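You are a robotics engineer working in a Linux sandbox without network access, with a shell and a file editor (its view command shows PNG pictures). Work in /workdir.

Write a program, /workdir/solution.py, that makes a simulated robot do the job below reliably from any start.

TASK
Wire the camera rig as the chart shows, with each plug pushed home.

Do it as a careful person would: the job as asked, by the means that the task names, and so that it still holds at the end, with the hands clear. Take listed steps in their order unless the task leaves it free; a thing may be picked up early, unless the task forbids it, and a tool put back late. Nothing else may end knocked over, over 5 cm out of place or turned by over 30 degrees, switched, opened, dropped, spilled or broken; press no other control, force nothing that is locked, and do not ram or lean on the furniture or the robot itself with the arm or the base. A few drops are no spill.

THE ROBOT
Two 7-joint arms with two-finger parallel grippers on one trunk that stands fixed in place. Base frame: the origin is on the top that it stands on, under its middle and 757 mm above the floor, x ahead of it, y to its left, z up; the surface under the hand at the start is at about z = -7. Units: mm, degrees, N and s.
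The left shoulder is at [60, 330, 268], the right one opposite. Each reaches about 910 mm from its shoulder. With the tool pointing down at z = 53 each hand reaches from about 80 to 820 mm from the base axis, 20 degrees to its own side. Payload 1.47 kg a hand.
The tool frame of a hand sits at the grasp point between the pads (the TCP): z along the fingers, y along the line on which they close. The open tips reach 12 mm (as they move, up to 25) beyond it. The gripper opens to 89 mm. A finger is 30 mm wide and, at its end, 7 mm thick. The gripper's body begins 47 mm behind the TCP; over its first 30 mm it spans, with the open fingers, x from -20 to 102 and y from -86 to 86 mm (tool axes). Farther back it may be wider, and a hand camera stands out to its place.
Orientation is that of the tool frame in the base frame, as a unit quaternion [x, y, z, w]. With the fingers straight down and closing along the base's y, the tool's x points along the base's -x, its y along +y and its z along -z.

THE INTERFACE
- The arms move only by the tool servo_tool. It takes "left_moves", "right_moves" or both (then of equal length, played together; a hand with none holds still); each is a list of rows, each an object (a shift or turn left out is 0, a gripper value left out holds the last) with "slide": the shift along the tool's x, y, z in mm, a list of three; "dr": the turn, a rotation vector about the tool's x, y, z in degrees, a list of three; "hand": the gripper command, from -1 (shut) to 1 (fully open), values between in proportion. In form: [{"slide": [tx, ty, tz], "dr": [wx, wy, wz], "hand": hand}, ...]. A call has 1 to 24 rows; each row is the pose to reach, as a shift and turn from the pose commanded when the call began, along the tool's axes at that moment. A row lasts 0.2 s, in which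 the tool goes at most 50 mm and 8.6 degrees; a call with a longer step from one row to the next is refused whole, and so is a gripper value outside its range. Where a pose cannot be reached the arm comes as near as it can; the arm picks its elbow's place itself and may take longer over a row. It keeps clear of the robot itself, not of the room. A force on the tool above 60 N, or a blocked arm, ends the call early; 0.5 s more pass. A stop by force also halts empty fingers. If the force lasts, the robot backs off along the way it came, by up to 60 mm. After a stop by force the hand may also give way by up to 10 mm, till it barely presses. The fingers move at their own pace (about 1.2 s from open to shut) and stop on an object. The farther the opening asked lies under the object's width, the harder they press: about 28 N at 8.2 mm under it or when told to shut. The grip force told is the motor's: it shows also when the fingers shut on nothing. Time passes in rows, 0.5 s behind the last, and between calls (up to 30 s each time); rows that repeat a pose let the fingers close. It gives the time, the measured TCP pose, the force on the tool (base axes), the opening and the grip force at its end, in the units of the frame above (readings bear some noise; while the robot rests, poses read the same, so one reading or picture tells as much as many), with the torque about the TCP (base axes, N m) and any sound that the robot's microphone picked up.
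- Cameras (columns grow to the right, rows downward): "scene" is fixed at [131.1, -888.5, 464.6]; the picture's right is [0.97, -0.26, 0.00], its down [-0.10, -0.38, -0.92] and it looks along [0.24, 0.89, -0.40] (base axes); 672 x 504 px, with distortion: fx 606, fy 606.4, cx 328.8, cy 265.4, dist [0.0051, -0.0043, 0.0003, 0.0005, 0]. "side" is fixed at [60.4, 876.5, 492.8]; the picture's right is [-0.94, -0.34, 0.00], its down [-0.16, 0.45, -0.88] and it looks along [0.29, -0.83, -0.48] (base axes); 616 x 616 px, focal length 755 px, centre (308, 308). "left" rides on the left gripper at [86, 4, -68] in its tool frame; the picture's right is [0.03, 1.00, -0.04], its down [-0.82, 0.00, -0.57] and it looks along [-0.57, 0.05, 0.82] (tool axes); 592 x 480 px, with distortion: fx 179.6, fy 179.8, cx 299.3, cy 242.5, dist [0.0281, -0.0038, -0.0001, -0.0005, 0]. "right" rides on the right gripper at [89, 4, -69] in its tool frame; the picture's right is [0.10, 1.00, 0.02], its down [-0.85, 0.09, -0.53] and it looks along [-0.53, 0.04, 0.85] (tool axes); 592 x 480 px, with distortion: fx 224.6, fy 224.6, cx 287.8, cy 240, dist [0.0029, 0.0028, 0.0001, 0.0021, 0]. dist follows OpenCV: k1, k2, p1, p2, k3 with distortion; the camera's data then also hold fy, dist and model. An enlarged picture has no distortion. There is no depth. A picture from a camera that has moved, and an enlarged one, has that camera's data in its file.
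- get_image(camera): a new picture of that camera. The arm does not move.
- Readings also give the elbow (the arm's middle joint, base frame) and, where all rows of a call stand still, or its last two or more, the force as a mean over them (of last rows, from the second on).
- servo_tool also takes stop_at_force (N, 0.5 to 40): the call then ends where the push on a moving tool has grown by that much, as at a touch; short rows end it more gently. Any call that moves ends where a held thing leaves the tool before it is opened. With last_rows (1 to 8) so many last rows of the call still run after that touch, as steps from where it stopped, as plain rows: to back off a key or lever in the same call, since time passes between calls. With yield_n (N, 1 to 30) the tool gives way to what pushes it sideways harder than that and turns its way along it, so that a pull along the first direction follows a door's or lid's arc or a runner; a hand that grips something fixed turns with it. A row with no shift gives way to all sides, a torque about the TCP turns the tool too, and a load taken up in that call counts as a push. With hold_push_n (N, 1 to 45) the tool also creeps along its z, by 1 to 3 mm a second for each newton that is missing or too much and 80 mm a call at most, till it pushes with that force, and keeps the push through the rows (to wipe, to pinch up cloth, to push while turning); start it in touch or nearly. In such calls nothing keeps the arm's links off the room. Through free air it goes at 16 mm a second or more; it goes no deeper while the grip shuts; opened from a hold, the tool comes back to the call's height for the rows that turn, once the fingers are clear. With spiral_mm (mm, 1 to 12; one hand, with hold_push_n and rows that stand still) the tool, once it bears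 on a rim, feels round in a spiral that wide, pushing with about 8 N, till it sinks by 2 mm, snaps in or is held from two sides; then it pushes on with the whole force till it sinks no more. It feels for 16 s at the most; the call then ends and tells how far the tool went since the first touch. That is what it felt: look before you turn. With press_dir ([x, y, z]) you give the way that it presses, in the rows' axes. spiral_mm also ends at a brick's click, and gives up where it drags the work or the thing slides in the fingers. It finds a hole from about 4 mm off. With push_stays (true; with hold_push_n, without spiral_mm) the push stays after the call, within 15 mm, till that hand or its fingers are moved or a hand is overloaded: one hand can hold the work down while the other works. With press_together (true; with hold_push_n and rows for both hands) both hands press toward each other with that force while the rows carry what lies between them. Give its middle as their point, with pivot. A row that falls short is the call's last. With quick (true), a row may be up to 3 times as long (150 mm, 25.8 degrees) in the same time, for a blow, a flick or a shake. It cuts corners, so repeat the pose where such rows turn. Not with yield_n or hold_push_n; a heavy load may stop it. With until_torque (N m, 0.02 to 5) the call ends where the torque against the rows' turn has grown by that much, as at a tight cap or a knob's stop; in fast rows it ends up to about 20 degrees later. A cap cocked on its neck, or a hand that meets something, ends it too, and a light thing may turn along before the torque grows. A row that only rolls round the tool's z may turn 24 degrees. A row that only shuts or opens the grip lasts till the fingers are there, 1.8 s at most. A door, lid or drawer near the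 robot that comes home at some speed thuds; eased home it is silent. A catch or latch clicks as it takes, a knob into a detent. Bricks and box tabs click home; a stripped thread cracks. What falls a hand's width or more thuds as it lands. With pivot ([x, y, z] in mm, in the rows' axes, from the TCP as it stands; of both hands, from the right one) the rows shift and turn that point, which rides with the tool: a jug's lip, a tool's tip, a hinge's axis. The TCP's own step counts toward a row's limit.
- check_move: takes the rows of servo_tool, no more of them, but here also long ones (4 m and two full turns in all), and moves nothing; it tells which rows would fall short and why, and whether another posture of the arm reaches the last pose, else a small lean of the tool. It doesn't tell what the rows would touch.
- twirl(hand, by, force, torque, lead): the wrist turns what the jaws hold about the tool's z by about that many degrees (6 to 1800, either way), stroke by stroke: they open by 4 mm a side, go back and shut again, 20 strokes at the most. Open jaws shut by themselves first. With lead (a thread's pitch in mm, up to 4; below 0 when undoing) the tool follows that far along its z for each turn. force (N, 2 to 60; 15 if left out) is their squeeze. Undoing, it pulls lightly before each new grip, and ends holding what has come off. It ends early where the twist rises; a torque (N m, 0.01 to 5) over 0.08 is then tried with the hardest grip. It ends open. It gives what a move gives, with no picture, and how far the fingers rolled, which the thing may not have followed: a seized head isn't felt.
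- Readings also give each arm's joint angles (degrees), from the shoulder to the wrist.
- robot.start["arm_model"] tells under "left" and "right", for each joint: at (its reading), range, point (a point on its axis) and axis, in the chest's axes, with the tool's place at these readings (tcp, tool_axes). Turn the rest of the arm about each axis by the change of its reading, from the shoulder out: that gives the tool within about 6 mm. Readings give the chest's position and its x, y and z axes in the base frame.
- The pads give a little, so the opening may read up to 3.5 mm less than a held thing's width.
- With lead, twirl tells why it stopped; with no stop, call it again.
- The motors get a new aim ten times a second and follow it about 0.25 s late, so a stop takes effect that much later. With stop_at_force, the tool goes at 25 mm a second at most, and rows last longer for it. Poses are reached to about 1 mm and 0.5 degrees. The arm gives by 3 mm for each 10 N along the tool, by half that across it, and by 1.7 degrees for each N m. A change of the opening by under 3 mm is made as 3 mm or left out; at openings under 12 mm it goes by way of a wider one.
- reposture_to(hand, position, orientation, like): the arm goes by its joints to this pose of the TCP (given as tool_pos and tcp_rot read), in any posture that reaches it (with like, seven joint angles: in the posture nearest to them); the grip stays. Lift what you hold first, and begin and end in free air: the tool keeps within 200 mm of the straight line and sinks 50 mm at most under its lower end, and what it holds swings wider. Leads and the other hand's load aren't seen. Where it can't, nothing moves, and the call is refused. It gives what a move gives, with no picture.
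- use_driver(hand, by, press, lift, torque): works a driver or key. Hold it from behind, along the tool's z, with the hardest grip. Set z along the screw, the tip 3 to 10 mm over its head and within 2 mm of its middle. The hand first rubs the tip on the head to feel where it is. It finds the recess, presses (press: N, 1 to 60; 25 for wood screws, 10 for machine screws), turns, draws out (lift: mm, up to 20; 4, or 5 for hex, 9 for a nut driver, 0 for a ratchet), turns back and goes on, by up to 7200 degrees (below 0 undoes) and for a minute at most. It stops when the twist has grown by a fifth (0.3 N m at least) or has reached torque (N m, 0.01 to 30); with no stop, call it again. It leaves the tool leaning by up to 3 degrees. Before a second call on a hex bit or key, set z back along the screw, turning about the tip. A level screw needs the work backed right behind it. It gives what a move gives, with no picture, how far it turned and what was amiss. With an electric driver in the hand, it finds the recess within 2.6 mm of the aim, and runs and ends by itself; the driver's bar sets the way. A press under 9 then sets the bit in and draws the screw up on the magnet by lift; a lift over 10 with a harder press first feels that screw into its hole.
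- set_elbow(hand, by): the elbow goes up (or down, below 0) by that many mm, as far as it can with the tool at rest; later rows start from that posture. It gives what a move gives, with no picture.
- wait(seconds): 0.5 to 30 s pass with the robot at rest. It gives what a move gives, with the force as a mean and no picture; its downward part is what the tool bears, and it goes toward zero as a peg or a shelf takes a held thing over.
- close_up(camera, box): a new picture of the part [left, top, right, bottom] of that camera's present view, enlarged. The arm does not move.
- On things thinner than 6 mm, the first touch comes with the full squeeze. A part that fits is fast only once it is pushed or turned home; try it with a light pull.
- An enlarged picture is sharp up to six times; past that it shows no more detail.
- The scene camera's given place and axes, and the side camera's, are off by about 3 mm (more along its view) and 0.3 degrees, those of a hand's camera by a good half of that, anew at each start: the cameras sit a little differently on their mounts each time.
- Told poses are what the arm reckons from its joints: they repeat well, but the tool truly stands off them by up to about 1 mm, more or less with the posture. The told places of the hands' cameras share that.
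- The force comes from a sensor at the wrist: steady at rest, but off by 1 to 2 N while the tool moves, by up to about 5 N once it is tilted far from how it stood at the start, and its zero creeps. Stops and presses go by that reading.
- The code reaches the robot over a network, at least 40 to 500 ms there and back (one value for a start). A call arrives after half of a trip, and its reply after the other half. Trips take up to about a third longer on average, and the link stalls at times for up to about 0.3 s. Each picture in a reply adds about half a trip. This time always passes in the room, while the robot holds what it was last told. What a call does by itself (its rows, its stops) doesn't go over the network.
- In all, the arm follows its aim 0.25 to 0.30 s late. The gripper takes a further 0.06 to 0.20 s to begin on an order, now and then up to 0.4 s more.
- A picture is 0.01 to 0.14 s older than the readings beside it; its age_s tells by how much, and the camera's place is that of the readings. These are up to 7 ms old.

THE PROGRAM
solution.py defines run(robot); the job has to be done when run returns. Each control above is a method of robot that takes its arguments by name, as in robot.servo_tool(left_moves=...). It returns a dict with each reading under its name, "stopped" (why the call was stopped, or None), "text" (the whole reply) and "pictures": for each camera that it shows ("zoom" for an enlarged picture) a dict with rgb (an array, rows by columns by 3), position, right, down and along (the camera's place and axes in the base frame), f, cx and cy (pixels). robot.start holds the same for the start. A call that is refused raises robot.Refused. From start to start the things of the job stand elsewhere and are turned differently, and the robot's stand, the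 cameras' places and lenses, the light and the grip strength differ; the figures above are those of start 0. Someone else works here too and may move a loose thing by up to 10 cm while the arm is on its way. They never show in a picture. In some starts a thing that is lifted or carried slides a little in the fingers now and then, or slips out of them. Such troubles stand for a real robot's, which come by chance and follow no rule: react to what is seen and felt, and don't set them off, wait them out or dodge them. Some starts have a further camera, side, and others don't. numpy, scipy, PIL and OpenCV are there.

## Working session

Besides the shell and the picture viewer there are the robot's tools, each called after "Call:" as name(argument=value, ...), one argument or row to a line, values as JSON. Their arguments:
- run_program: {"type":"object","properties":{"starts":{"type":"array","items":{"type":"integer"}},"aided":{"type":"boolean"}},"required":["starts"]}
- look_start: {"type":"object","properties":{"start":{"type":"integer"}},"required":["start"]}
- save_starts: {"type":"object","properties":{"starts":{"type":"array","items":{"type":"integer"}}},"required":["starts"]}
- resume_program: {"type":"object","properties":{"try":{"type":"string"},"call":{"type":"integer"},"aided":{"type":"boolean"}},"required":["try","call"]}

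Start 0 reads:
time: 0.0
left_tool_pos: [369.6, 278.6, 304.4]
left_tcp_rot: [-0.001, 1.0, 0.0, 0.0]
left_ft_force: [0.0, 0.0, 0.0]
left_moment: [0.0, 0.0, 0.0]
left_gripper_width: 88.8
left_gripper_force: 0.0
left_joint angles: [32.4, -34.4, -17.4, 133.7, -9.9, 79.6, -160.3]
left_elbow: [-37.2, 410.1, 537.9]
right_tool_pos: [532.8, -88.7, 366.2]
right_tcp_rot: [-0.001, 1.0, 0.001, -0.001]
right_ft_force: [0.0, 0.0, 0.0]
right_moment: [0.0, 0.0, 0.0]
right_gripper_width: 88.8
right_gripper_force: 0.0
right_joint angles: [10.0, 12.2, 20.1, 79.9, -4.0, 88.7, -150.4]
right_elbow: [165.8, -293.2, 544.0]
chest position: [0.1, 0.1, 267.9]
chest axes: [[1.0, 0.0005, 0.0], [-0.0005, 1.0, 0.0], [0.0, 0.0, 1.0]]
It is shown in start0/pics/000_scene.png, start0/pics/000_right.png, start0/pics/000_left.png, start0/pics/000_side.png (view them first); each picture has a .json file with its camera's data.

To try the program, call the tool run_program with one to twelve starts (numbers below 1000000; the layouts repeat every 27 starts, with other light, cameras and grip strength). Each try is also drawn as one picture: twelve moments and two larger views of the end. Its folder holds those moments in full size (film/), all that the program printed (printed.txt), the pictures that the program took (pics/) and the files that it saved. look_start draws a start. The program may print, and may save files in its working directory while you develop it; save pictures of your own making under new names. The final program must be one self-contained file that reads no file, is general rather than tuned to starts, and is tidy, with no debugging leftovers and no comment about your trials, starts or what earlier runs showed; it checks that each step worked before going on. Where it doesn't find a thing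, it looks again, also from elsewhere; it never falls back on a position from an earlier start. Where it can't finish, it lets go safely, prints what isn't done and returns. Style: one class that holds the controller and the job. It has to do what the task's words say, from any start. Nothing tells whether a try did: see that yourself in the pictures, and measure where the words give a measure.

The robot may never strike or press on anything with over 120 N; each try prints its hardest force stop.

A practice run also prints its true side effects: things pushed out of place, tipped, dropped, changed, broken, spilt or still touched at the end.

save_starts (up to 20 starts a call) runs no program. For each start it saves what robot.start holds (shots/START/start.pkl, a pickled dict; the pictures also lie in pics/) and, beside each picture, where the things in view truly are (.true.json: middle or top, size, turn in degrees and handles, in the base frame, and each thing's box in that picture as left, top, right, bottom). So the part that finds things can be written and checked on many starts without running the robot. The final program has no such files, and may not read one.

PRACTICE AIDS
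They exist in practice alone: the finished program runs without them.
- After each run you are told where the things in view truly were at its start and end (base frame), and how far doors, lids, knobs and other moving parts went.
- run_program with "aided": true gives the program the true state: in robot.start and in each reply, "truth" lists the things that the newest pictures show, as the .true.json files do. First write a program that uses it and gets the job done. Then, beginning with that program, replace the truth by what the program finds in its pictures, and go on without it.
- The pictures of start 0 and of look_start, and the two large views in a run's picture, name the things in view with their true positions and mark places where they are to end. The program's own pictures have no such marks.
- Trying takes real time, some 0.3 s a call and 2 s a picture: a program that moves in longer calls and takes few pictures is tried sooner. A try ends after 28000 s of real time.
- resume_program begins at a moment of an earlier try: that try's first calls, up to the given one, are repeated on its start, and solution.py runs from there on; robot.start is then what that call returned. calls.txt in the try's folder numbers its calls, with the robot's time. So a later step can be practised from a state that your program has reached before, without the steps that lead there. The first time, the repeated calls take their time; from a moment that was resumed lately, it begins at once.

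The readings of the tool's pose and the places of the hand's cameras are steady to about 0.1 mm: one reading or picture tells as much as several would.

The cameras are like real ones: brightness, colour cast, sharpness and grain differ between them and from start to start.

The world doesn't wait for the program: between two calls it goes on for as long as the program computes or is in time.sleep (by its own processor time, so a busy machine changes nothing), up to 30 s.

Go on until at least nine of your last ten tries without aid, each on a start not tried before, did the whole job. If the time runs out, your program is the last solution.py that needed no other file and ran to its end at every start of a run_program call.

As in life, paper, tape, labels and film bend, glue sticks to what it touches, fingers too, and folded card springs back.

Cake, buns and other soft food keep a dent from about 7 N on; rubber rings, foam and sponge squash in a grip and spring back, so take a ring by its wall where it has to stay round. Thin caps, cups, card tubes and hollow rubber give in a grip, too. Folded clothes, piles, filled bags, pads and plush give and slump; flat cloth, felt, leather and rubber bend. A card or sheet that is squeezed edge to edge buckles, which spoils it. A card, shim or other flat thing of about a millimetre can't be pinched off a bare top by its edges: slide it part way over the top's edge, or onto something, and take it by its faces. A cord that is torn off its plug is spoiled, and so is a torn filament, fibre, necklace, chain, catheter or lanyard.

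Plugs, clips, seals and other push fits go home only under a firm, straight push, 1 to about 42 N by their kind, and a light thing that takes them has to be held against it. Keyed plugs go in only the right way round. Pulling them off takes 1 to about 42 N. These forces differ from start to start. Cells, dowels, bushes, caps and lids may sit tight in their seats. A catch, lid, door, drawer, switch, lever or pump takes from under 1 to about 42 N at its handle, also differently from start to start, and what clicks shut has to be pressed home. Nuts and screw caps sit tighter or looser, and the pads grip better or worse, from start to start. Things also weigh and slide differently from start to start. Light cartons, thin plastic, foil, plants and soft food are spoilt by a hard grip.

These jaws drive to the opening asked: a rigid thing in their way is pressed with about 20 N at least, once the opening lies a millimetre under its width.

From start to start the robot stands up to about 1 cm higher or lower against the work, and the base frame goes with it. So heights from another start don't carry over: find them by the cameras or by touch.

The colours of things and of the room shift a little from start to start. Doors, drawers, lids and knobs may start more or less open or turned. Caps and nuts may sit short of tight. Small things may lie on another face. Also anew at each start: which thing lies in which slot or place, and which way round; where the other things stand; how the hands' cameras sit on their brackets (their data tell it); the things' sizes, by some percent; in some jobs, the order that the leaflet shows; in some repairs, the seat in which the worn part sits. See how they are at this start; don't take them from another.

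```bash
cd /workdir && ls -laR . | head -50 && cat start0/pics/*.json; nproc; free -g; python3 -V
```

```text
.:
total 16
drwxr-xr-x  4 agent agent 4096 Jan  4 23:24 .
drwxr-xr-x 22 root  root  4096 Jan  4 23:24 ..
drwxr-xr-x  2 agent agent 4096 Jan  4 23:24 pics
drwxr-xr-x  3 agent agent 4096 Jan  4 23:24 start0

./pics:
total 8
drwxr-xr-x 2 agent agent 4096 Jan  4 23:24 .
drwxr-xr-x 4 agent agent 4096 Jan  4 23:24 ..

./start0:
total 12
drwxr-xr-x 3 agent agent 4096 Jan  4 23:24 .
drwxr-xr-x 4 agent agent 4096 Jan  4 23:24 ..
drwxr-xr-x 2 agent agent 4096 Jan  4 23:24 pics

./start0/pics:
total 1760
drwxr-xr-x 2 agent agent   4096 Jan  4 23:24 .
drwxr-xr-x 3 agent agent   4096 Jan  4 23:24 ..
-rw-r--r-- 1 agent agent    273 Jan  1  1970 000_left.json
-rw-r--r-- 1 agent agent 392150 Jan  1  1970 000_left.png
-rw-r--r-- 1 agent agent    272 Jan  1  1970 000_right.json
-rw-r--r-- 1 agent agent 373582 Jan  1  1970 000_right.png
-rw-r--r-- 1 agent agent    273 Jan  1  1970 000_scene.json
-rw-r--r-- 1 agent agent 530107 Jan  1  1970 000_scene.png
-rw-r--r-- 1 agent agent    194 Jan  1  1970 000_side.json
-rw-r--r-- 1 agent agent 472742 Jan  1  1970 000_side.png
{"position": [283.1, 283.1, 373.2], "right": [-0.0306, 0.9988, 0.0378], "down": [0.8249, 0.0039, 0.5653], "along": [0.5646, 0.0485, -0.824], "f": 179.6, "cx": 299.3, "cy": 242.5, "fy": 179.8, "dist": [0.0281, -0.0038, -0.0001, -0.0005, 0], "model": "radial", "age_s": 0.03}{"position": [444.0, -83.7, 435.4], "right": [-0.0988, 0.995, -0.0117], "down": [0.8471, 0.0904, 0.5237], "along": [0.5221, 0.0418, -0.8518], "f": 224.6, "cx": 287.8, "cy": 240.0, "fy": 224.6, "dist": [0.0029, 0.0028, 0.0001, 0.0021, 0], "model": "radial", "age_s": 0.037}{"position": [131.1, -888.5, 464.6], "right": [0.9653, -0.261, 0.0], "down": [-0.1034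, -0.3824, -0.9182], "along": [0.2396, 0.8864, -0.3961], "f": 606.0, "cx": 328.8, "cy": 265.4, "fy": 606.4, "dist": [0.0051, -0.0043, 0.0003, 0.0005, 0], "model": "radial", "age_s": 0.119}{"position": [60.4, 876.5, 492.8], "right": [-0.942, -0.3356, 0.0], "down": [-0.1606, 0.4507, -0.8781], "along": [0.2947, -0.8272, -0.4784], "f": 755.3, "cx": 308.0, "cy": 308.0, "age_s": 0.069}2
               total        used        free      shared  buff/cache   available
Mem:               3           0           3           0           0           3
Swap:              0           0           0
Python 3.13.15
```

View /workdir/start0/pics/000_scene.png

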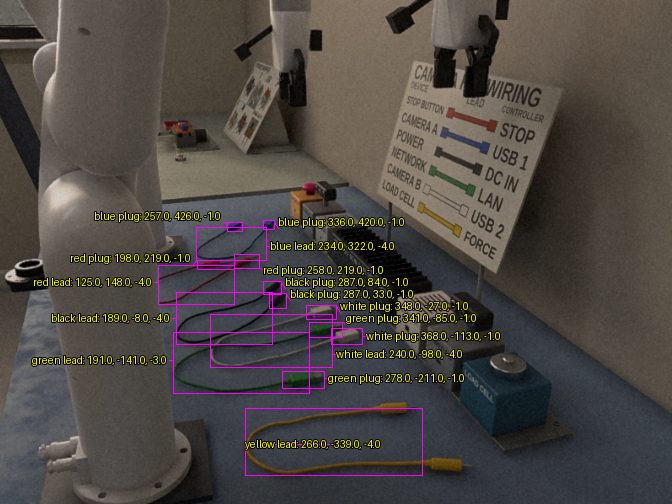

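View /workdir/start0/pics/000_right.png

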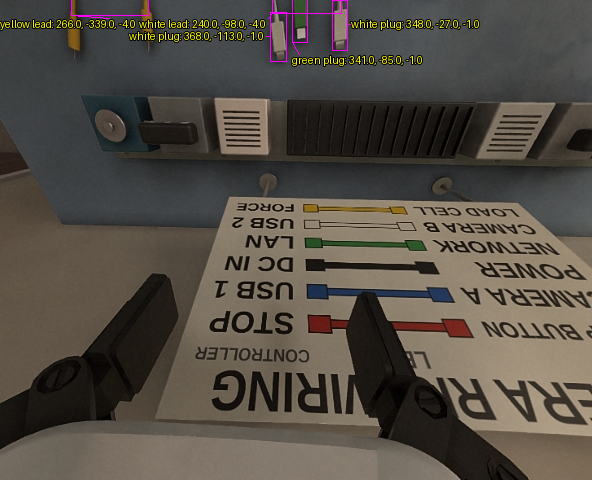

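View /workdir/start0/pics/000_left.png

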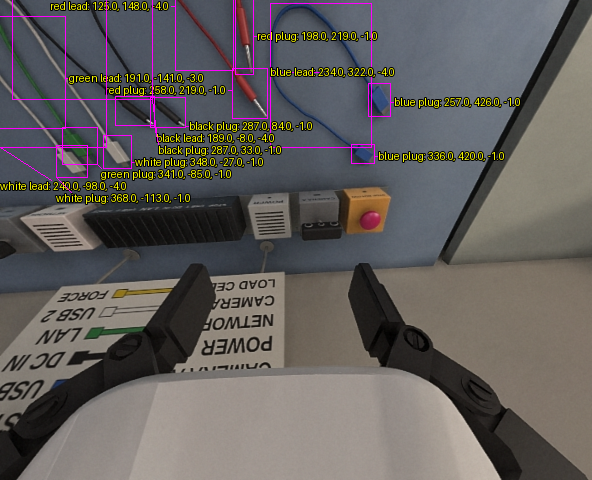

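View /workdir/start0/pics/000_side.png

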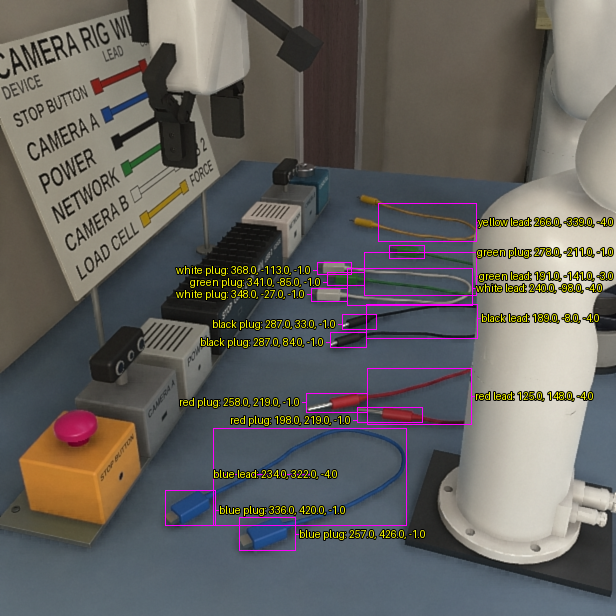

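Call:
save_starts(
  starts=[0,1,2,3,4,5,6,7,8,9,10,11,12,13,14,15,16,17,18,19],
)

```text
shots/0: start.pkl, pics/000_scene.true.json, pics/000_right.true.json, pics/000_left.true.json, pics/000_side.true.json
shots/1: start.pkl, pics/000_scene.true.json, pics/000_right.true.json, pics/000_left.true.json, pics/000_side.true.json
shots/2: start.pkl, pics/000_scene.true.json, pics/000_right.true.json, pics/000_left.true.json, pics/000_side.true.json
shots/3: start.pkl, pics/000_scene.true.json, pics/000_right.true.json, pics/000_left.true.json, pics/000_side.true.json
shots/4: start.pkl, pics/000_scene.true.json, pics/000_right.true.json, pics/000_left.true.json, pics/000_side.true.json
shots/5: start.pkl, pics/000_scene.true.json, pics/000_right.true.json, pics/000_left.true.json, pics/000_side.true.json
shots/6: start.pkl, pics/000_scene.true.json, pics/000_right.true.json, pics/000_left.true.json, pics/000_side.true.json
shots/7: start.pkl, pics/000_scene.true.json, pics/000_right.true.json, pics/000_left.true.json, pics/000_side.true.json
shots/8: start.pkl, pics/000_scene.true.json, pics/000_right.true.json, pics/000_left.true.json, pics/000_side.true.json
shots/9: start.pkl, pics/000_scene.true.json, pics/000_right.true.json, pics/000_left.true.json, pics/000_side.true.json
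shots/10: start.pkl, pics/000_scene.true.json, pics/000_right.true.json, pics/000_left.true.json, pics/000_side.true.json
shots/11: start.pkl, pics/000_scene.true.json, pics/000_right.true.json, pics/000_left.true.json, pics/000_side.true.json
shots/12: start.pkl, pics/000_scene.true.json, pics/000_right.true.json, pics/000_left.true.json, pics/000_side.true.json
shots/13: start.pkl, pics/000_scene.true.json, pics/000_right.true.json, pics/000_left.true.json, pics/000_side.true.json
shots/14: start.pkl, pics/000_scene.true.json, pics/000_right.true.json, pics/000_left.true.json, pics/000_side.true.json
shots/15: start.pkl, pics/000_scene.true.json, pics/000_right.true.json, pics/000_left.true.json, pics/000_side.true.json
shots/16: start.pkl, pics/000_scene.true.json, pics/000_right.true.json, pics/000_left.true.json, pics/000_side.true.json
shots/17: start.pkl, pics/000_scene.true.json, pics/000_right.true.json, pics/000_left.true.json, pics/000_side.true.json
shots/18: start.pkl, pics/000_scene.true.json, pics/000_right.true.json, pics/000_left.true.json, pics/000_side.true.json
shots/19: start.pkl, pics/000_scene.true.json, pics/000_right.true.json, pics/000_left.true.json, pics/000_side.true.json
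```

Call:
save_starts(
  starts=[20,21,22,23,24,25,26,27,28,29,30,31],
)

```text
shots/20: start.pkl, pics/000_scene.true.json, pics/000_right.true.json, pics/000_left.true.json, pics/000_side.true.json
shots/21: start.pkl, pics/000_scene.true.json, pics/000_right.true.json, pics/000_left.true.json, pics/000_side.true.json
shots/22: start.pkl, pics/000_scene.true.json, pics/000_right.true.json, pics/000_left.true.json, pics/000_side.true.json
shots/23: start.pkl, pics/000_scene.true.json, pics/000_right.true.json, pics/000_left.true.json, pics/000_side.true.json
shots/24: start.pkl, pics/000_scene.true.json, pics/000_right.true.json, pics/000_left.true.json, pics/000_side.true.json
shots/25: start.pkl, pics/000_scene.true.json, pics/000_right.true.json, pics/000_left.true.json, pics/000_side.true.json
shots/26: start.pkl, pics/000_scene.true.json, pics/000_right.true.json, pics/000_left.true.json, pics/000_side.true.json
shots/27: start.pkl, pics/000_scene.true.json, pics/000_right.true.json, pics/000_left.true.json, pics/000_side.true.json
shots/28: start.pkl, pics/000_scene.true.json, pics/000_right.true.json, pics/000_left.true.json, pics/000_side.true.json
shots/29: start.pkl, pics/000_scene.true.json, pics/000_right.true.json, pics/000_left.true.json, pics/000_side.true.json
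shots/30: start.pkl, pics/000_scene.true.json, pics/000_right.true.json, pics/000_left.true.json, pics/000_side.true.json
shots/31: start.pkl, pics/000_scene.true.json, pics/000_right.true.json, pics/000_left.true.json, pics/000_side.true.json
```

```bash
cd /workdir && ls shots/0 shots/0/pics; for c in scene right left side; do echo $c; python3 -c "
import json
d=json.load(open('shots/0/pics/000_$c.true.json'))
print(type(d))
for x in (d if isinstance(d,list) else d.items()): print(x)
"; done; python3 -c "
import pickle
d=pickle.load(open('shots/0/start.pkl','rb'))
for k,v in d.items():
    if k=='pictures':
        for c,p in v.items(): print(c,{a:(b if a!='rgb' else b.shape) for a,b in p.items()})
    else: print(k,repr(v))
"; pip list 2>/dev/null
```

```text
shots/0:
pics
start.pkl

shots/0/pics:
000_left.json
000_left.png
000_left.true.json
000_right.json
000_right.png
000_right.true.json
000_scene.json
000_scene.png
000_scene.true.json
000_side.json
000_side.png
000_side.true.json
scene
<class 'dict'>
('time_s', 0.0)
('things', [{'name': 'red lead', 'centre': [125.0, 148.0, -4.0], 'corners': [[55.0, 130.0, -5.0], [96.0, 80.0, -5.0], [232.0, 198.0, -1.0], [165.0, 215.0, -1.0]], 'top_z': -1.0, 'box': [158, 265, 234, 304]}, {'name': 'red plug', 'centre': [198.0, 219.0, -1.0], 'size': [13.0, 13.0, 71.0], 'yaw': -83.0, 'tilt': 90, 'foot_top_z': [-7.0, 6.0], 'box': [197, 260, 234, 269]}, {'name': 'red plug', 'centre': [258.0, 219.0, -1.0], 'size': [13.0, 13.0, 71.0], 'yaw': -51.0, 'tilt': 90, 'foot_top_z': [-7.0, 6.0], 'box': [234, 254, 259, 268]}, {'name': 'blue lead', 'centre': [234.0, 322.0, -4.0], 'corners': [[168.0, 281.0, -5.0], [233.0, 256.0, -5.0], [325.0, 398.0, -1.0], [241.0, 409.0, -1.0]], 'top_z': -1.0, 'box': [196, 227, 266, 260]}, {'name': 'blue plug', 'centre':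 [257.0, 426.0, -1.0], 'size': [18.0, 12.0, 51.0], 'yaw': -43.0, 'tilt': 90, 'foot_top_z': [-7.0, 5.0], 'box': [227, 222, 242, 231]}, {'name': 'blue plug', 'centre': [336.0, 420.0, -1.0], 'size': [18.0, 12.0, 51.0], 'yaw': -27.0, 'tilt': 90, 'foot_top_z': [-7.0, 5.0], 'box': [263, 220, 274, 229]}, {'name': 'black lead', 'centre': [189.0, -8.0, -4.0], 'corners': [[122.0, -8.0, -5.0], [137.0, -66.0, -5.0], [272.0, 15.0, -1.0], [271.0, 66.0, -1.0]], 'top_z': -1.0, 'box': [176, 292, 272, 344]}, {'name': 'black plug', 'centre': [287.0, 84.0, -1.0], 'size': [13.0, 13.0, 52.0], 'yaw': -42.0, 'tilt': 90, 'foot_top_z': [-7.0, 6.0], 'box': [263, 281, 281, 294]}, {'name': 'black plug', 'centre': [287.0, 33.0, -1.0], 'size': [13.0, 13.0, 52.0], 'yaw': -40.0, 'tilt': 90, 'foot_top_z': [-7.0, 6.0], 'box': [269, 293, 286, 308]}, {'name': 'green lead', 'centre': [191.0, -141.0, -3.0], 'corners': [[124.0, -173.0, -5.0], [252.0, -211.0, -1.0], [316.0, -90.0, -1.0], [119.0, -120.0, -3.0]], 'top_z': -1.0, 'box': [173, 332, 309, 393]}, {'name': 'green plug', 'centre': [278.0, -211.0, -1.0], 'size': [18.0, 12.0, 55.0], 'yaw': -89.0, 'tilt': 90, 'foot_top_z': [-7.0, 5.0], 'box': [282, 371, 324, 388]}, {'name': 'green plug', 'centre': [341.0, -85.0, -1.0], 'size': [18.0, 12.0, 55.0], 'yaw': -79.0, 'tilt': 90, 'foot_top_z': [-7.0, 5.0], 'box': [309, 322, 342, 337]}, {'name': 'white lead', 'centre': [240.0, -98.0, -4.0], 'corners': [[170.0, -85.0, -5.0], [176.0, -142.0, -5.0], [345.0, -118.0, -1.0], [325.0, -33.0, -1.0]], 'top_z': -1.0, 'box': [210, 314, 332, 367]}, {'name': 'white plug', 'centre': [368.0, -113.0, -1.0], 'size': [18.0, 12.0, 51.0], 'yaw': -77.0, 'tilt': 90, 'foot_top_z': [-7.0, 5.0], 'box': [331, 328, 362, 344]}, {'name': 'white plug', 'centre': [348.0, -27.0, -1.0], 'size': [18.0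, 12.0, 51.0], 'yaw': -77.0, 'tilt': 90, 'foot_top_z': [-7.0, 5.0], 'box': [306, 305, 336, 319]}, {'name': 'yellow lead', 'centre': [266.0, -339.0, -4.0], 'corners': [[193.0, -352.0, -5.0], [372.0, -404.0, -1.0], [350.0, -298.0, -1.0], [198.0, -300.0, -5.0]], 'top_z': -1.0, 'box': [245, 408, 422, 475]}])
right
<class 'dict'>
('time_s', 0.0)
('things', [{'name': 'red lead', 'centre': [125.0, 148.0, -4.0], 'corners': [[55.0, 130.0, -5.0], [96.0, 80.0, -5.0], [232.0, 198.0, -1.0], [165.0, 215.0, -1.0]], 'top_z': -1.0}, {'name': 'red plug', 'centre': [198.0, 219.0, -1.0], 'size': [13.0, 13.0, 71.0], 'yaw': -83.0, 'tilt': 90, 'foot_top_z': [-7.0, 6.0]}, {'name': 'red plug', 'centre': [258.0, 219.0, -1.0], 'size': [13.0, 13.0, 71.0], 'yaw': -51.0, 'tilt': 90, 'foot_top_z': [-7.0, 6.0]}, {'name': 'blue lead', 'centre': [234.0, 322.0, -4.0], 'corners': [[168.0, 281.0, -5.0], [233.0, 256.0, -5.0], [325.0, 398.0, -1.0], [241.0, 409.0, -1.0]], 'top_z': -1.0}, {'name': 'blue plug', 'centre': [257.0, 426.0, -1.0], 'size': [18.0, 12.0, 51.0], 'yaw': -43.0, 'tilt': 90, 'foot_top_z': [-7.0, 5.0]}, {'name': 'blue plug', 'centre': [336.0, 420.0, -1.0], 'size': [18.0, 12.0, 51.0], 'yaw': -27.0, 'tilt': 90, 'foot_top_z': [-7.0, 5.0]}, {'name': 'black lead', 'centre': [189.0, -8.0, -4.0], 'corners': [[122.0, -8.0, -5.0], [137.0, -66.0, -5.0], [272.0, 15.0, -1.0], [271.0, 66.0, -1.0]], 'top_z': -1.0}, {'name': 'black plug', 'centre': [287.0, 84.0, -1.0], 'size': [13.0, 13.0, 52.0], 'yaw': -42.0, 'tilt': 90, 'foot_top_z': [-7.0, 6.0]}, {'name': 'black plug', 'centre': [287.0, 33.0, -1.0], 'size': [13.0, 13.0, 52.0], 'yaw': -40.0, 'tilt': 90, 'foot_top_z': [-7.0, 6.0]}, {'name': 'green lead', 'centre': [191.0, -141.0, -3.0], 'corners': [[124.0, -173.0, -5.0], [252.0, -211.0, -1.0], [316.0, -90.0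, -1.0], [119.0, -120.0, -3.0]], 'top_z': -1.0}, {'name': 'green plug', 'centre': [278.0, -211.0, -1.0], 'size': [18.0, 12.0, 55.0], 'yaw': -89.0, 'tilt': 90, 'foot_top_z': [-7.0, 5.0]}, {'name': 'green plug', 'centre': [341.0, -85.0, -1.0], 'size': [18.0, 12.0, 55.0], 'yaw': -79.0, 'tilt': 90, 'foot_top_z': [-7.0, 5.0], 'box': [292, -6, 307, 42]}, {'name': 'white lead', 'centre': [240.0, -98.0, -4.0], 'corners': [[170.0, -85.0, -5.0], [176.0, -142.0, -5.0], [345.0, -118.0, -1.0], [325.0, -33.0, -1.0]], 'top_z': -1.0, 'box': [272, -6, 341, 13]}, {'name': 'white plug', 'centre': [368.0, -113.0, -1.0], 'size': [18.0, 12.0, 51.0], 'yaw': -77.0, 'tilt': 90, 'foot_top_z': [-7.0, 5.0], 'box': [270, 12, 286, 61]}, {'name': 'white plug', 'centre': [348.0, -27.0, -1.0], 'size': [18.0, 12.0, 51.0], 'yaw': -77.0, 'tilt': 90, 'foot_top_z': [-7.0, 5.0], 'box': [332, 0, 347, 50]}, {'name': 'yellow lead', 'centre': [266.0, -339.0, -4.0], 'corners': [[193.0, -352.0, -5.0], [372.0, -404.0, -1.0], [350.0, -298.0, -1.0], [198.0, -300.0, -5.0]], 'top_z': -1.0, 'box': [71, -8, 148, 15]}])
left
<class 'dict'>
('time_s', 0.0)
('things', [{'name': 'red lead', 'centre': [125.0, 148.0, -4.0], 'corners': [[55.0, 130.0, -5.0], [96.0, 80.0, -5.0], [232.0, 198.0, -1.0], [165.0, 215.0, -1.0]], 'top_z': -1.0, 'box': [175, -3, 233, 70]}, {'name': 'red plug', 'centre': [198.0, 219.0, -1.0], 'size': [13.0, 13.0, 71.0], 'yaw': -83.0, 'tilt': 90, 'foot_top_z': [-7.0, 6.0], 'box': [235, -2, 253, 74]}, {'name': 'red plug', 'centre': [258.0, 219.0, -1.0], 'size': [13.0, 13.0, 71.0], 'yaw': -51.0, 'tilt': 90, 'foot_top_z': [-7.0, 6.0], 'box': [232, 68, 267, 118]}, {'name': 'blue lead', 'centre': [234.0, 322.0, -4.0], 'corners': [[168.0, 281.0, -5.0], [233.0, 256.0, -5.0], [325.0, 398.0, -1.0], [241.0, 409.0, -1.0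]], 'top_z': -1.0, 'box': [270, 3, 371, 147]}, {'name': 'blue plug', 'centre': [257.0, 426.0, -1.0], 'size': [18.0, 12.0, 51.0], 'yaw': -43.0, 'tilt': 90, 'foot_top_z': [-7.0, 5.0], 'box': [368, 83, 390, 116]}, {'name': 'blue plug', 'centre': [336.0, 420.0, -1.0], 'size': [18.0, 12.0, 51.0], 'yaw': -27.0, 'tilt': 90, 'foot_top_z': [-7.0, 5.0], 'box': [351, 144, 374, 163]}, {'name': 'black lead', 'centre': [189.0, -8.0, -4.0], 'corners': [[122.0, -8.0, -5.0], [137.0, -66.0, -5.0], [272.0, 15.0, -1.0], [271.0, 66.0, -1.0]], 'top_z': -1.0, 'box': [12, -5, 152, 99]}, {'name': 'black plug', 'centre': [287.0, 84.0, -1.0], 'size': [13.0, 13.0, 52.0], 'yaw': -42.0, 'tilt': 90, 'foot_top_z': [-7.0, 6.0], 'box': [150, 97, 185, 127]}, {'name': 'black plug', 'centre': [287.0, 33.0, -1.0], 'size': [13.0, 13.0, 52.0], 'yaw': -40.0, 'tilt': 90, 'foot_top_z': [-7.0, 6.0], 'box': [115, 96, 154, 125]}, {'name': 'green lead', 'centre': [191.0, -141.0, -3.0], 'corners': [[124.0, -173.0, -5.0], [252.0, -211.0, -1.0], [316.0, -90.0, -1.0], [119.0, -120.0, -3.0]], 'top_z': -1.0, 'box': [-4, 16, 65, 128]}, {'name': 'green plug', 'centre': [278.0, -211.0, -1.0], 'size': [18.0, 12.0, 55.0], 'yaw': -89.0, 'tilt': 90, 'foot_top_z': [-7.0, 5.0]}, {'name': 'green plug', 'centre': [341.0, -85.0, -1.0], 'size': [18.0, 12.0, 55.0], 'yaw': -79.0, 'tilt': 90, 'foot_top_z': [-7.0, 5.0], 'box': [62, 127, 97, 164]}, {'name': 'white lead', 'centre': [240.0, -98.0, -4.0], 'corners': [[170.0, -85.0, -5.0], [176.0, -142.0, -5.0], [345.0, -118.0, -1.0], [325.0, -33.0, -1.0]], 'top_z': -1.0, 'box': [-4, -5, 106, 147]}, {'name': 'white plug', 'centre': [368.0, -113.0, -1.0], 'size': [18.0, 12.0, 51.0], 'yaw': -77.0, 'tilt': 90, 'foot_top_z': [-7.0, 5.0], 'box': [56, 145, 87, 177]}, {'name': 'white plug', 'centre':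 [348.0, -27.0, -1.0], 'size': [18.0, 12.0, 51.0], 'yaw': -77.0, 'tilt': 90, 'foot_top_z': [-7.0, 5.0], 'box': [103, 135, 131, 168]}, {'name': 'yellow lead', 'centre': [266.0, -339.0, -4.0], 'corners': [[193.0, -352.0, -5.0], [372.0, -404.0, -1.0], [350.0, -298.0, -1.0], [198.0, -300.0, -5.0]], 'top_z': -1.0}])
side
<class 'dict'>
('time_s', 0.0)
('things', [{'name': 'red lead', 'centre': [125.0, 148.0, -4.0], 'corners': [[55.0, 130.0, -5.0], [96.0, 80.0, -5.0], [232.0, 198.0, -1.0], [165.0, 215.0, -1.0]], 'top_z': -1.0, 'box': [367, 368, 471, 424]}, {'name': 'red plug', 'centre': [198.0, 219.0, -1.0], 'size': [13.0, 13.0, 71.0], 'yaw': -83.0, 'tilt': 90, 'foot_top_z': [-7.0, 6.0], 'box': [357, 407, 422, 422]}, {'name': 'red plug', 'centre': [258.0, 219.0, -1.0], 'size': [13.0, 13.0, 71.0], 'yaw': -51.0, 'tilt': 90, 'foot_top_z': [-7.0, 6.0], 'box': [306, 393, 367, 412]}, {'name': 'blue lead', 'centre': [234.0, 322.0, -4.0], 'corners': [[168.0, 281.0, -5.0], [233.0, 256.0, -5.0], [325.0, 398.0, -1.0], [241.0, 409.0, -1.0]], 'top_z': -1.0, 'box': [213, 428, 406, 525]}, {'name': 'blue plug', 'centre': [257.0, 426.0, -1.0], 'size': [18.0, 12.0, 51.0], 'yaw': -43.0, 'tilt': 90, 'foot_top_z': [-7.0, 5.0], 'box': [239, 517, 295, 550]}, {'name': 'blue plug', 'centre': [336.0, 420.0, -1.0], 'size': [18.0, 12.0, 51.0], 'yaw': -27.0, 'tilt': 90, 'foot_top_z': [-7.0, 5.0], 'box': [165, 490, 215, 525]}, {'name': 'black lead', 'centre': [189.0, -8.0, -4.0], 'corners': [[122.0, -8.0, -5.0], [137.0, -66.0, -5.0], [272.0, 15.0, -1.0], [271.0, 66.0, -1.0]], 'top_z': -1.0, 'box': [366, 304, 477, 338]}, {'name': 'black plug', 'centre': [287.0, 84.0, -1.0], 'size': [13.0, 13.0, 52.0], 'yaw': -42.0, 'tilt': 90, 'foot_top_z': [-7.0, 6.0], 'box': [330, 332, 366, 347]}, {'name': 'black plug', 'centre':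 [287.0, 33.0, -1.0], 'size': [13.0, 13.0, 52.0], 'yaw': -40.0, 'tilt': 90, 'foot_top_z': [-7.0, 6.0], 'box': [342, 314, 376, 329]}, {'name': 'green lead', 'centre': [191.0, -141.0, -3.0], 'corners': [[124.0, -173.0, -5.0], [252.0, -211.0, -1.0], [316.0, -90.0, -1.0], [119.0, -120.0, -3.0]], 'top_z': -1.0, 'box': [364, 252, 476, 295]}, {'name': 'green plug', 'centre': [278.0, -211.0, -1.0], 'size': [18.0, 12.0, 55.0], 'yaw': -89.0, 'tilt': 90, 'foot_top_z': [-7.0, 5.0], 'box': [389, 245, 424, 258]}, {'name': 'green plug', 'centre': [341.0, -85.0, -1.0], 'size': [18.0, 12.0, 55.0], 'yaw': -79.0, 'tilt': 90, 'foot_top_z': [-7.0, 5.0], 'box': [327, 272, 364, 285]}, {'name': 'white lead', 'centre': [240.0, -98.0, -4.0], 'corners': [[170.0, -85.0, -5.0], [176.0, -142.0, -5.0], [345.0, -118.0, -1.0], [325.0, -33.0, -1.0]], 'top_z': -1.0, 'box': [347, 268, 472, 305]}, {'name': 'white plug', 'centre': [368.0, -113.0, -1.0], 'size': [18.0, 12.0, 51.0], 'yaw': -77.0, 'tilt': 90, 'foot_top_z': [-7.0, 5.0], 'box': [317, 262, 351, 274]}, {'name': 'white plug', 'centre': [348.0, -27.0, -1.0], 'size': [18.0, 12.0, 51.0], 'yaw': -77.0, 'tilt': 90, 'foot_top_z': [-7.0, 5.0], 'box': [311, 288, 347, 301]}, {'name': 'yellow lead', 'centre': [266.0, -339.0, -4.0], 'corners': [[193.0, -352.0, -5.0], [372.0, -404.0, -1.0], [350.0, -298.0, -1.0], [198.0, -300.0, -5.0]], 'top_z': -1.0, 'box': [378, 203, 476, 241]}])
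stopped None
text 'time: 0.0\nleft_tool_pos: [369.6, 278.6, 304.4]\nleft_tcp_rot: [-0.001, 1.0, 0.0, 0.0]\nleft_ft_force: [0.0, 0.0, 0.0]\nleft_moment: [0.0, 0.0, 0.0]\nleft_gripper_width: 88.8\nleft_gripper_force: 0.0\nleft_joint angles: [32.4, -34.4, -17.4, 133.7, -9.9, 79.6, -160.3]\nleft_elbow: [-37.2, 410.1, 537.9]\nright_tool_pos: [532.8, -88.7, 366.2]\nright_tcp_rot: [-0.001, 1.0, 0.001, -0.001]\nright_ft_force: [0.0, 0.0, 0.0]\nright_moment: [0.0, 0.0, 0.0]\nright_gripper_width: 88.8\nright_gripper_force: 0.0\nright_joint angles: [10.0, 12.2, 20.1, 79.9, -4.0, 88.7, -150.4]\nright_elbow: [165.8, -293.2, 544.0]\nchest position: [0.1, 0.1, 267.9]\nchest axes: [[1.0, 0.0005, 0.0], [-0.0005, 1.0, 0.0], [0.0, 0.0, 1.0]]'
time 0.0
left_tool_pos [369.6, 278.6, 304.4]
left_tcp_rot [-0.001, 1.0, 0.0, 0.0]
left_ft_force [0.0, 0.0, 0.0]
left_moment [0.0, 0.0, 0.0]
left_gripper_width 88.8
left_gripper_force 0.0
left_joint angles [32.4, -34.4, -17.4, 133.7, -9.9, 79.6, -160.3]
left_elbow [-37.2, 410.1, 537.9]
right_tool_pos [532.8, -88.7, 366.2]
right_tcp_rot [-0.001, 1.0, 0.001, -0.001]
right_ft_force [0.0, 0.0, 0.0]
right_moment [0.0, 0.0, 0.0]
right_gripper_width 88.8
right_gripper_force 0.0
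right_joint angles [10.0, 12.2, 20.1, 79.9, -4.0, 88.7, -150.4]
right_elbow [165.8, -293.2, 544.0]
chest position [0.1, 0.1, 267.9]
chest axes [[1.0, 0.0005, 0.0], [-0.0005, 1.0, 0.0], [0.0, 0.0, 1.0]]
scene {'position': array([ 131.1, -888.5,  464.6]), 'right': array([ 0.9653, -0.261 ,  0.    ]), 'down': array([-0.1034, -0.3824, -0.9182]), 'along': array([ 0.2396,  0.8864, -0.3961]), 'f': 606.0, 'cx': 328.8, 'cy': 265.4, 'fy': 606.4, 'dist': array([ 0.0051, -0.0043,  0.0003,  0.0005,  0.    ]), 'model': 'radial', 'age_s': 0.119, 'rgb': (504, 672, 3)}
right {'position': array([444. , -83.7, 435.4]), 'right': array([-0.0988,  0.995 , -0.0117]), 'down': array([0.8471, 0.0904, 0.5237]), 'along': array([ 0.5221,  0.0418, -0.8518]), 'f': 224.6, 'cx': 287.8, 'cy': 240.0, 'fy': 224.6, 'dist': array([0.0029, 0.0028, 0.0001, 0.0021, 0.    ]), 'model': 'radial', 'age_s': 0.037, 'rgb': (480, 592, 3)}
left {'position': array([283.1, 283.1, 373.2]), 'right': array([-0.0306,  0.9988,  0.0378]), 'down': array([0.8249, 0.0039, 0.5653]), 'along': array([ 0.5646,  0.0485, -0.824 ]), 'f': 179.6, 'cx': 299.3, 'cy': 242.5, 'fy': 179.8, 'dist': array([ 0.0281, -0.0038, -0.0001, -0.0005,  0.    ]), 'model': 'radial', 'age_s': 0.03, 'rgb': (480, 592, 3)}
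side {'position': array([ 60.4, 876.5, 492.8]), 'right': array([-0.942 , -0.3356,  0.    ]), 'down': array([-0.1606,  0.4507, -0.8781]), 'along': array([ 0.2947, -0.8272, -0.4784]), 'f': 755.3, 'cx': 308.0, 'cy': 308.0, 'age_s': 0.069, 'rgb': (616, 616, 3)}
arm_model {'left': {'at': [32.36, -34.38, -17.37, 133.71, -9.89, 79.6, -160.28], 'range': [[-175.0, 175.0], [-116.0, 118.0], [-175.0, 175.0], [-3.0, 181.0], [-175.0, 175.0], [-95.0, 178.0], [-175.0, 175.0]], 'point': [[60.0, 330.0, 0.0], [60.0, 330.0, 0.0], [-79.8, 418.6, 241.8], [-36.4, 409.7, 270.1], [298.2, 304.1, 283.3], [298.2, 304.1, 283.3], [369.7, 278.5, 186.3]], 'axis': [[0.0, 0.0, -1.0], [0.5352, 0.8447, 0.0], [0.477, -0.3022, -0.8253], [0.3026, 0.9381, -0.1686], [-0.9261, 0.3313, 0.1807], [0.3369, 0.9416, 0.0003], [0.0002, -0.0004, 1.0]], 'slides': [False, False, False, False, False, False, False], 'tcp': [369.7, 278.6, 36.5], 'tool_axes': [[-1.0, -0.0005, 0.0002], [-0.0005, 1.0, 0.0004], [-0.0002, 0.0004, -1.0]]}, 'right': {'at': [9.97, 12.21, 20.07, 79.87, -3.97, 88.66, -150.37], 'range': [[-175.0, 175.0], [-116.0, 118.0], [-175.0, 175.0], [-3.0, 181.0], [-175.0, 175.0], [-95.0, 178.0], [-175.0, 175.0]], 'point': [[60.0, -330.0, 0.0], [60.0, -330.0, 0.0], [121.0, -319.3, 286.4], [165.4, -293.2, 276.0], [467.1, -127.4, 345.2], [467.1, -127.4, 345.2], [532.9, -89.5, 248.2]], 'axis': [[0.0, 0.0, 1.0], [-0.1731, 0.9849, 0.0], [0.2082, 0.0366, 0.9774], [-0.4929, 0.8671, 0.0725], [0.8683, 0.4956, -0.0235], [-0.4956, 0.8685, 0.0034], [-0.0019, 0.0028, -1.0]], 'slides': [False, False, False, False, False, False, False], 'tcp': [532.7, -89.1, 98.4], 'tool_axes': [[-1.0, -0.0014, 0.0019], [-0.0014, 1.0, 0.0028], [-0.0019, 0.0028, -1.0]]}}
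```

```bash
cd /workdir && mkdir -p tmp && cat > tmp/mont.py <<'E'
import pickle,sys,numpy as np,cv2
def load(i): return pickle.load(open(f'/workdir/shots/{i}/start.pkl','rb'))
if __name__=='__main__':
    cam=sys.argv[1]; ids=[int(a) for a in sys.argv[3:]]
    ims=[]
    for i in ids:
        d=load(i)
        im=d['pictures'][cam]['rgb'][:,:,::-1].copy() if cam in d['pictures'] else np.zeros((480,640,3),np.uint8)
        im=cv2.resize(im,(640,int(640*im.shape[0]/im.shape[1])))
        c=np.zeros((520,640,3),np.uint8); c[:min(520,im.shape[0])]=im[:520]
        cv2.putText(c,str(i),(5,25),0,1,(0,255,255),2)
        ims.append(c)
    while len(ims)%3: ims.append(ims[0]*0)
    cv2.imwrite(sys.argv[2],np.vstack([np.hstack(ims[k:k+3]) for k in range(0,len(ims),3)]))
E
python3 tmp/mont.py scene tmp/m1.png 0 1 2 3 4 5 6 7 8; python3 -c "
import sys; sys.path.insert(0,'tmp')
from mont import *
for i in range(32):
    d=load(i); print(i,d['left_tool_pos'],d['right_tool_pos'],d['chest position'],[(c,p['rgb'].shape[:2],round(p['f']),np.round(p['position']).tolist() if c in('scene','side') else '') for c,p in d['pictures'].items()])
"
```

```text
0 [369.6, 278.6, 304.4] [532.8, -88.7, 366.2] [0.1, 0.1, 267.9] [('scene', (504, 672), 606, [131.0, -888.0, 465.0]), ('right', (480, 592), 225, ''), ('left', (480, 592), 180, ''), ('side', (616, 616), 755, [60.0, 876.0, 493.0])]
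1 [416.6, 200.4, 329.7] [375.5, -112.4, 339.2] [-0.0, -0.1, 268.0] [('scene', (504, 672), 671, [78.0, 886.0, 398.0]), ('right', (480, 592), 209, ''), ('left', (480, 592), 239, ''), ('side', (616, 616), 767, [214.0, -868.0, 398.0])]
2 [401.1, 283.3, 272.0] [390.4, -32.9, 317.2] [0.0, 0.0, 268.0] [('scene', (504, 672), 539, [681.0, 488.0, 928.0]), ('right', (480, 592), 213, ''), ('left', (480, 592), 192, ''), ('side', (616, 616), 788, [178.0, 951.0, 369.0])]
3 [416.4, 201.4, 372.6] [378.1, -102.6, 356.0] [-0.0, -0.2, 268.1] [('scene', (504, 672), 550, [139.0, -731.0, 656.0]), ('right', (480, 592), 230, ''), ('left', (480, 592), 217, ''), ('side', (616, 616), 702, [387.0, 921.0, 454.0])]
4 [376.1, 108.2, 303.5] [413.4, -207.6, 322.5] [-0.0, -0.0, 268.0] [('scene', (504, 672), 531, [319.0, 694.0, 771.0]), ('right', (480, 592), 242, ''), ('left', (480, 592), 217, ''), ('side', (616, 616), 846, [-15.0, 1561.0, 623.0])]
5 [347.6, 178.9, 355.6] [433.3, -162.3, 302.5] [-0.1, -0.1, 268.0] [('scene', (504, 672), 682, [-121.0, -1332.0, 1071.0]), ('right', (480, 592), 216, ''), ('left', (480, 592), 215, ''), ('side', (616, 616), 667, [59.0, 834.0, 502.0])]
6 [317.4, 40.7, 374.9] [405.6, -315.0, 282.8] [-0.2, -0.1, 268.0] [('scene', (504, 672), 703, [124.0, -996.0, 563.0]), ('right', (480, 592), 226, ''), ('left', (480, 592), 232, ''), ('side', (616, 616), 846, [-53.0, -1664.0, 854.0])]
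7 [344.8, 187.3, 343.4] [354.0, -167.3, 342.3] [-0.1, -0.1, 268.1] [('scene', (504, 672), 657, [51.0, -776.0, 623.0]), ('right', (480, 592), 225, ''), ('left', (480, 592), 227, ''), ('side', (616, 616), 846, [-0.0, -1628.0, 512.0])]
8 [389.1, 43.8, 303.7] [368.2, -279.9, 308.2] [0.0, 0.1, 268.0] [('scene', (504, 672), 696, [693.0, 1098.0, 1284.0]), ('right', (480, 592), 216, ''), ('left', (480, 592), 245, ''), ('side', (616, 616), 686, [186.0, 776.0, 418.0])]
9 [435.0, 435.4, 336.2] [389.7, -38.3, 321.3] [-0.1, 0.1, 268.0] [('scene', (504, 672), 590, [7.0, -719.0, 471.0]), ('right', (480, 592), 207, ''), ('left', (480, 592), 194, ''), ('side', (616, 616), 774, [-54.0, 933.0, 395.0])]
10 [449.8, 486.3, 346.9] [495.8, -13.2, 276.3] [-0.0, -0.1, 268.1] [('scene', (504, 672), 532, [197.0, 766.0, 831.0]), ('right', (480, 592), 210, ''), ('left', (480, 592), 221, ''), ('side', (616, 616), 619, [76.0, 65.0, 1077.0])]
11 [474.2, 444.8, 270.5] [387.0, -56.7, 310.5] [0.2, -0.0, 267.9] [('scene', (504, 672), 587, [-2.0, -664.0, 543.0]), ('right', (480, 592), 256, ''), ('left', (480, 592), 223, ''), ('side', (616, 616), 770, [39.0, 991.0, 453.0])]
12 [317.9, 229.6, 373.6] [317.5, -39.7, 368.3] [-0.0, -0.1, 268.1] [('scene', (504, 672), 570, [175.0, 793.0, 693.0]), ('right', (480, 592), 210, ''), ('left', (480, 592), 204, ''), ('side', (616, 616), 766, [249.0, -794.0, 373.0])]
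13 [397.2, 238.0, 289.0] [362.5, -148.1, 325.6] [0.1, -0.0, 268.0] [('scene', (504, 672), 667, [242.0, -925.0, 318.0]), ('right', (480, 592), 213, ''), ('left', (480, 592), 218, ''), ('side', (616, 616), 846, [-75.0, 796.0, 318.0])]
14 [386.3, 61.4, 305.3] [465.7, -445.0, 264.7] [0.1, 0.1, 268.1] [('scene', (504, 672), 515, [256.0, 740.0, 676.0]), ('right', (480, 592), 247, ''), ('left', (480, 592), 239, ''), ('side', (616, 616), 714, [48.0, -990.0, 335.0])]
15 [364.6, 144.4, 334.5] [418.9, -195.7, 309.8] [0.1, -0.0, 268.1] [('scene', (504, 672), 689, [13.0, -854.0, 351.0]), ('right', (480, 592), 247, ''), ('left', (480, 592), 212, ''), ('side', (616, 616), 846, [-74.0, 830.0, 351.0])]
16 [353.8, 298.6, 348.3] [389.6, -39.0, 337.8] [0.2, 0.0, 267.9] [('scene', (504, 672), 519, [175.0, -686.0, 678.0]), ('right', (480, 592), 211, ''), ('left', (480, 592), 268, ''), ('side', (616, 616), 783, [-119.0, 878.0, 504.0])]
17 [416.0, 202.6, 301.3] [349.2, -177.1, 370.8] [0.1, -0.1, 267.9] [('scene', (504, 672), 596, [-0.0, -882.0, 446.0]), ('right', (480, 592), 199, ''), ('left', (480, 592), 246, ''), ('side', (616, 616), 761, [-40.0, 778.0, 509.0])]
18 [441.3, 140.7, 293.6] [425.2, -182.0, 285.2] [0.2, 0.2, 268.1] [('scene', (504, 672), 682, [169.0, -720.0, 818.0]), ('right', (480, 592), 223, ''), ('left', (480, 592), 209, ''), ('side', (616, 616), 645, [61.0, -16.0, 1120.0])]
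19 [244.4, 685.5, 363.1] [462.7, 4.0, 289.0] [-0.1, -0.1, 267.8] [('scene', (504, 672), 571, [332.0, 801.0, 970.0]), ('right', (480, 592), 195, ''), ('left', (480, 592), 263, ''), ('side', (616, 616), 846, [191.0, 1131.0, 439.0])]
20 [444.8, 297.8, 277.3] [379.6, -96.4, 299.0] [0.1, -0.2, 268.1] [('scene', (504, 672), 682, [44.0, -992.0, 905.0]), ('right', (480, 592), 256, ''), ('left', (480, 592), 293, ''), ('side', (616, 616), 716, [73.0, 805.0, 440.0])]
21 [246.9, 684.4, 356.6] [388.3, -54.1, 334.8] [-0.2, 0.0, 268.0] [('scene', (504, 672), 609, [390.0, 753.0, 1001.0]), ('right', (480, 592), 259, ''), ('left', (480, 592), 222, ''), ('side', (616, 616), 710, [27.0, -734.0, 457.0])]
22 [342.4, 189.8, 373.0] [387.4, -55.9, 340.4] [-0.2, 0.1, 268.1] [('scene', (504, 672), 591, [56.0, -824.0, 409.0]), ('right', (480, 592), 201, ''), ('left', (480, 592), 192, ''), ('side', (616, 616), 751, [-125.0, 842.0, 396.0])]
23 [369.7, 279.0, 315.4] [372.4, -121.4, 307.5] [-0.1, -0.1, 268.1] [('scene', (504, 672), 668, [31.0, 941.0, 363.0]), ('right', (480, 592), 264, ''), ('left', (480, 592), 235, ''), ('side', (616, 616), 711, [198.0, -897.0, 363.0])]
24 [468.3, 403.3, 280.7] [462.1, -31.9, 320.3] [-0.1, 0.2, 268.3] [('scene', (504, 672), 693, [-241.0, -255.0, 855.0]), ('right', (480, 592), 254, ''), ('left', (480, 592), 214, ''), ('side', (616, 616), 801, [188.0, 981.0, 348.0])]
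25 [353.9, 167.9, 322.9] [448.9, -112.4, 277.6] [-0.1, -0.0, 268.2] [('scene', (504, 672), 627, [69.0, -806.0, 539.0]), ('right', (480, 592), 240, ''), ('left', (480, 592), 209, ''), ('side', (616, 616), 674, [196.0, 916.0, 396.0])]
26 [365.7, 284.0, 368.1] [527.0, -85.3, 363.8] [-0.1, 0.2, 268.0] [('scene', (504, 672), 585, [98.0, 771.0, 685.0]), ('right', (480, 592), 216, ''), ('left', (480, 592), 210, ''), ('side', (616, 616), 721, [177.0, -821.0, 378.0])]
27 [385.5, 255.5, 344.9] [443.2, -135.6, 265.4] [-0.1, -0.1, 267.9] [('scene', (504, 672), 664, [163.0, -905.0, 426.0]), ('right', (480, 592), 203, ''), ('left', (480, 592), 248, ''), ('side', (616, 616), 760, [35.0, 843.0, 553.0])]
28 [374.1, 272.2, 337.1] [436.0, -155.4, 297.8] [-0.0, 0.0, 268.0] [('scene', (504, 672), 672, [-2.0, 854.0, 419.0]), ('right', (480, 592), 221, ''), ('left', (480, 592), 226, ''), ('side', (616, 616), 846, [-184.0, -1122.0, 414.0])]
29 [437.4, 380.8, 365.8] [382.9, -81.8, 329.3] [0.0, 0.1, 268.0] [('scene', (504, 672), 703, [22.0, 963.0, 1036.0]), ('right', (480, 592), 253, ''), ('left', (480, 592), 225, ''), ('side', (616, 616), 744, [-19.0, -737.0, 557.0])]
30 [416.2, 202.3, 370.9] [377.3, -103.5, 362.1] [-0.2, -0.0, 268.0] [('scene', (504, 672), 562, [513.0, 793.0, 681.0]), ('right', (480, 592), 188, ''), ('left', (480, 592), 243, ''), ('side', (616, 616), 846, [69.0, 2093.0, 873.0])]
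31 [362.5, 148.2, 339.7] [402.4, -228.7, 305.5] [0.0, 0.2, 268.1] [('scene', (504, 672), 676, [-62.0, -811.0, 526.0]), ('right', (480, 592), 243, ''), ('left', (480, 592), 241, ''), ('side', (616, 616), 711, [322.0, 878.0, 375.0])]
```

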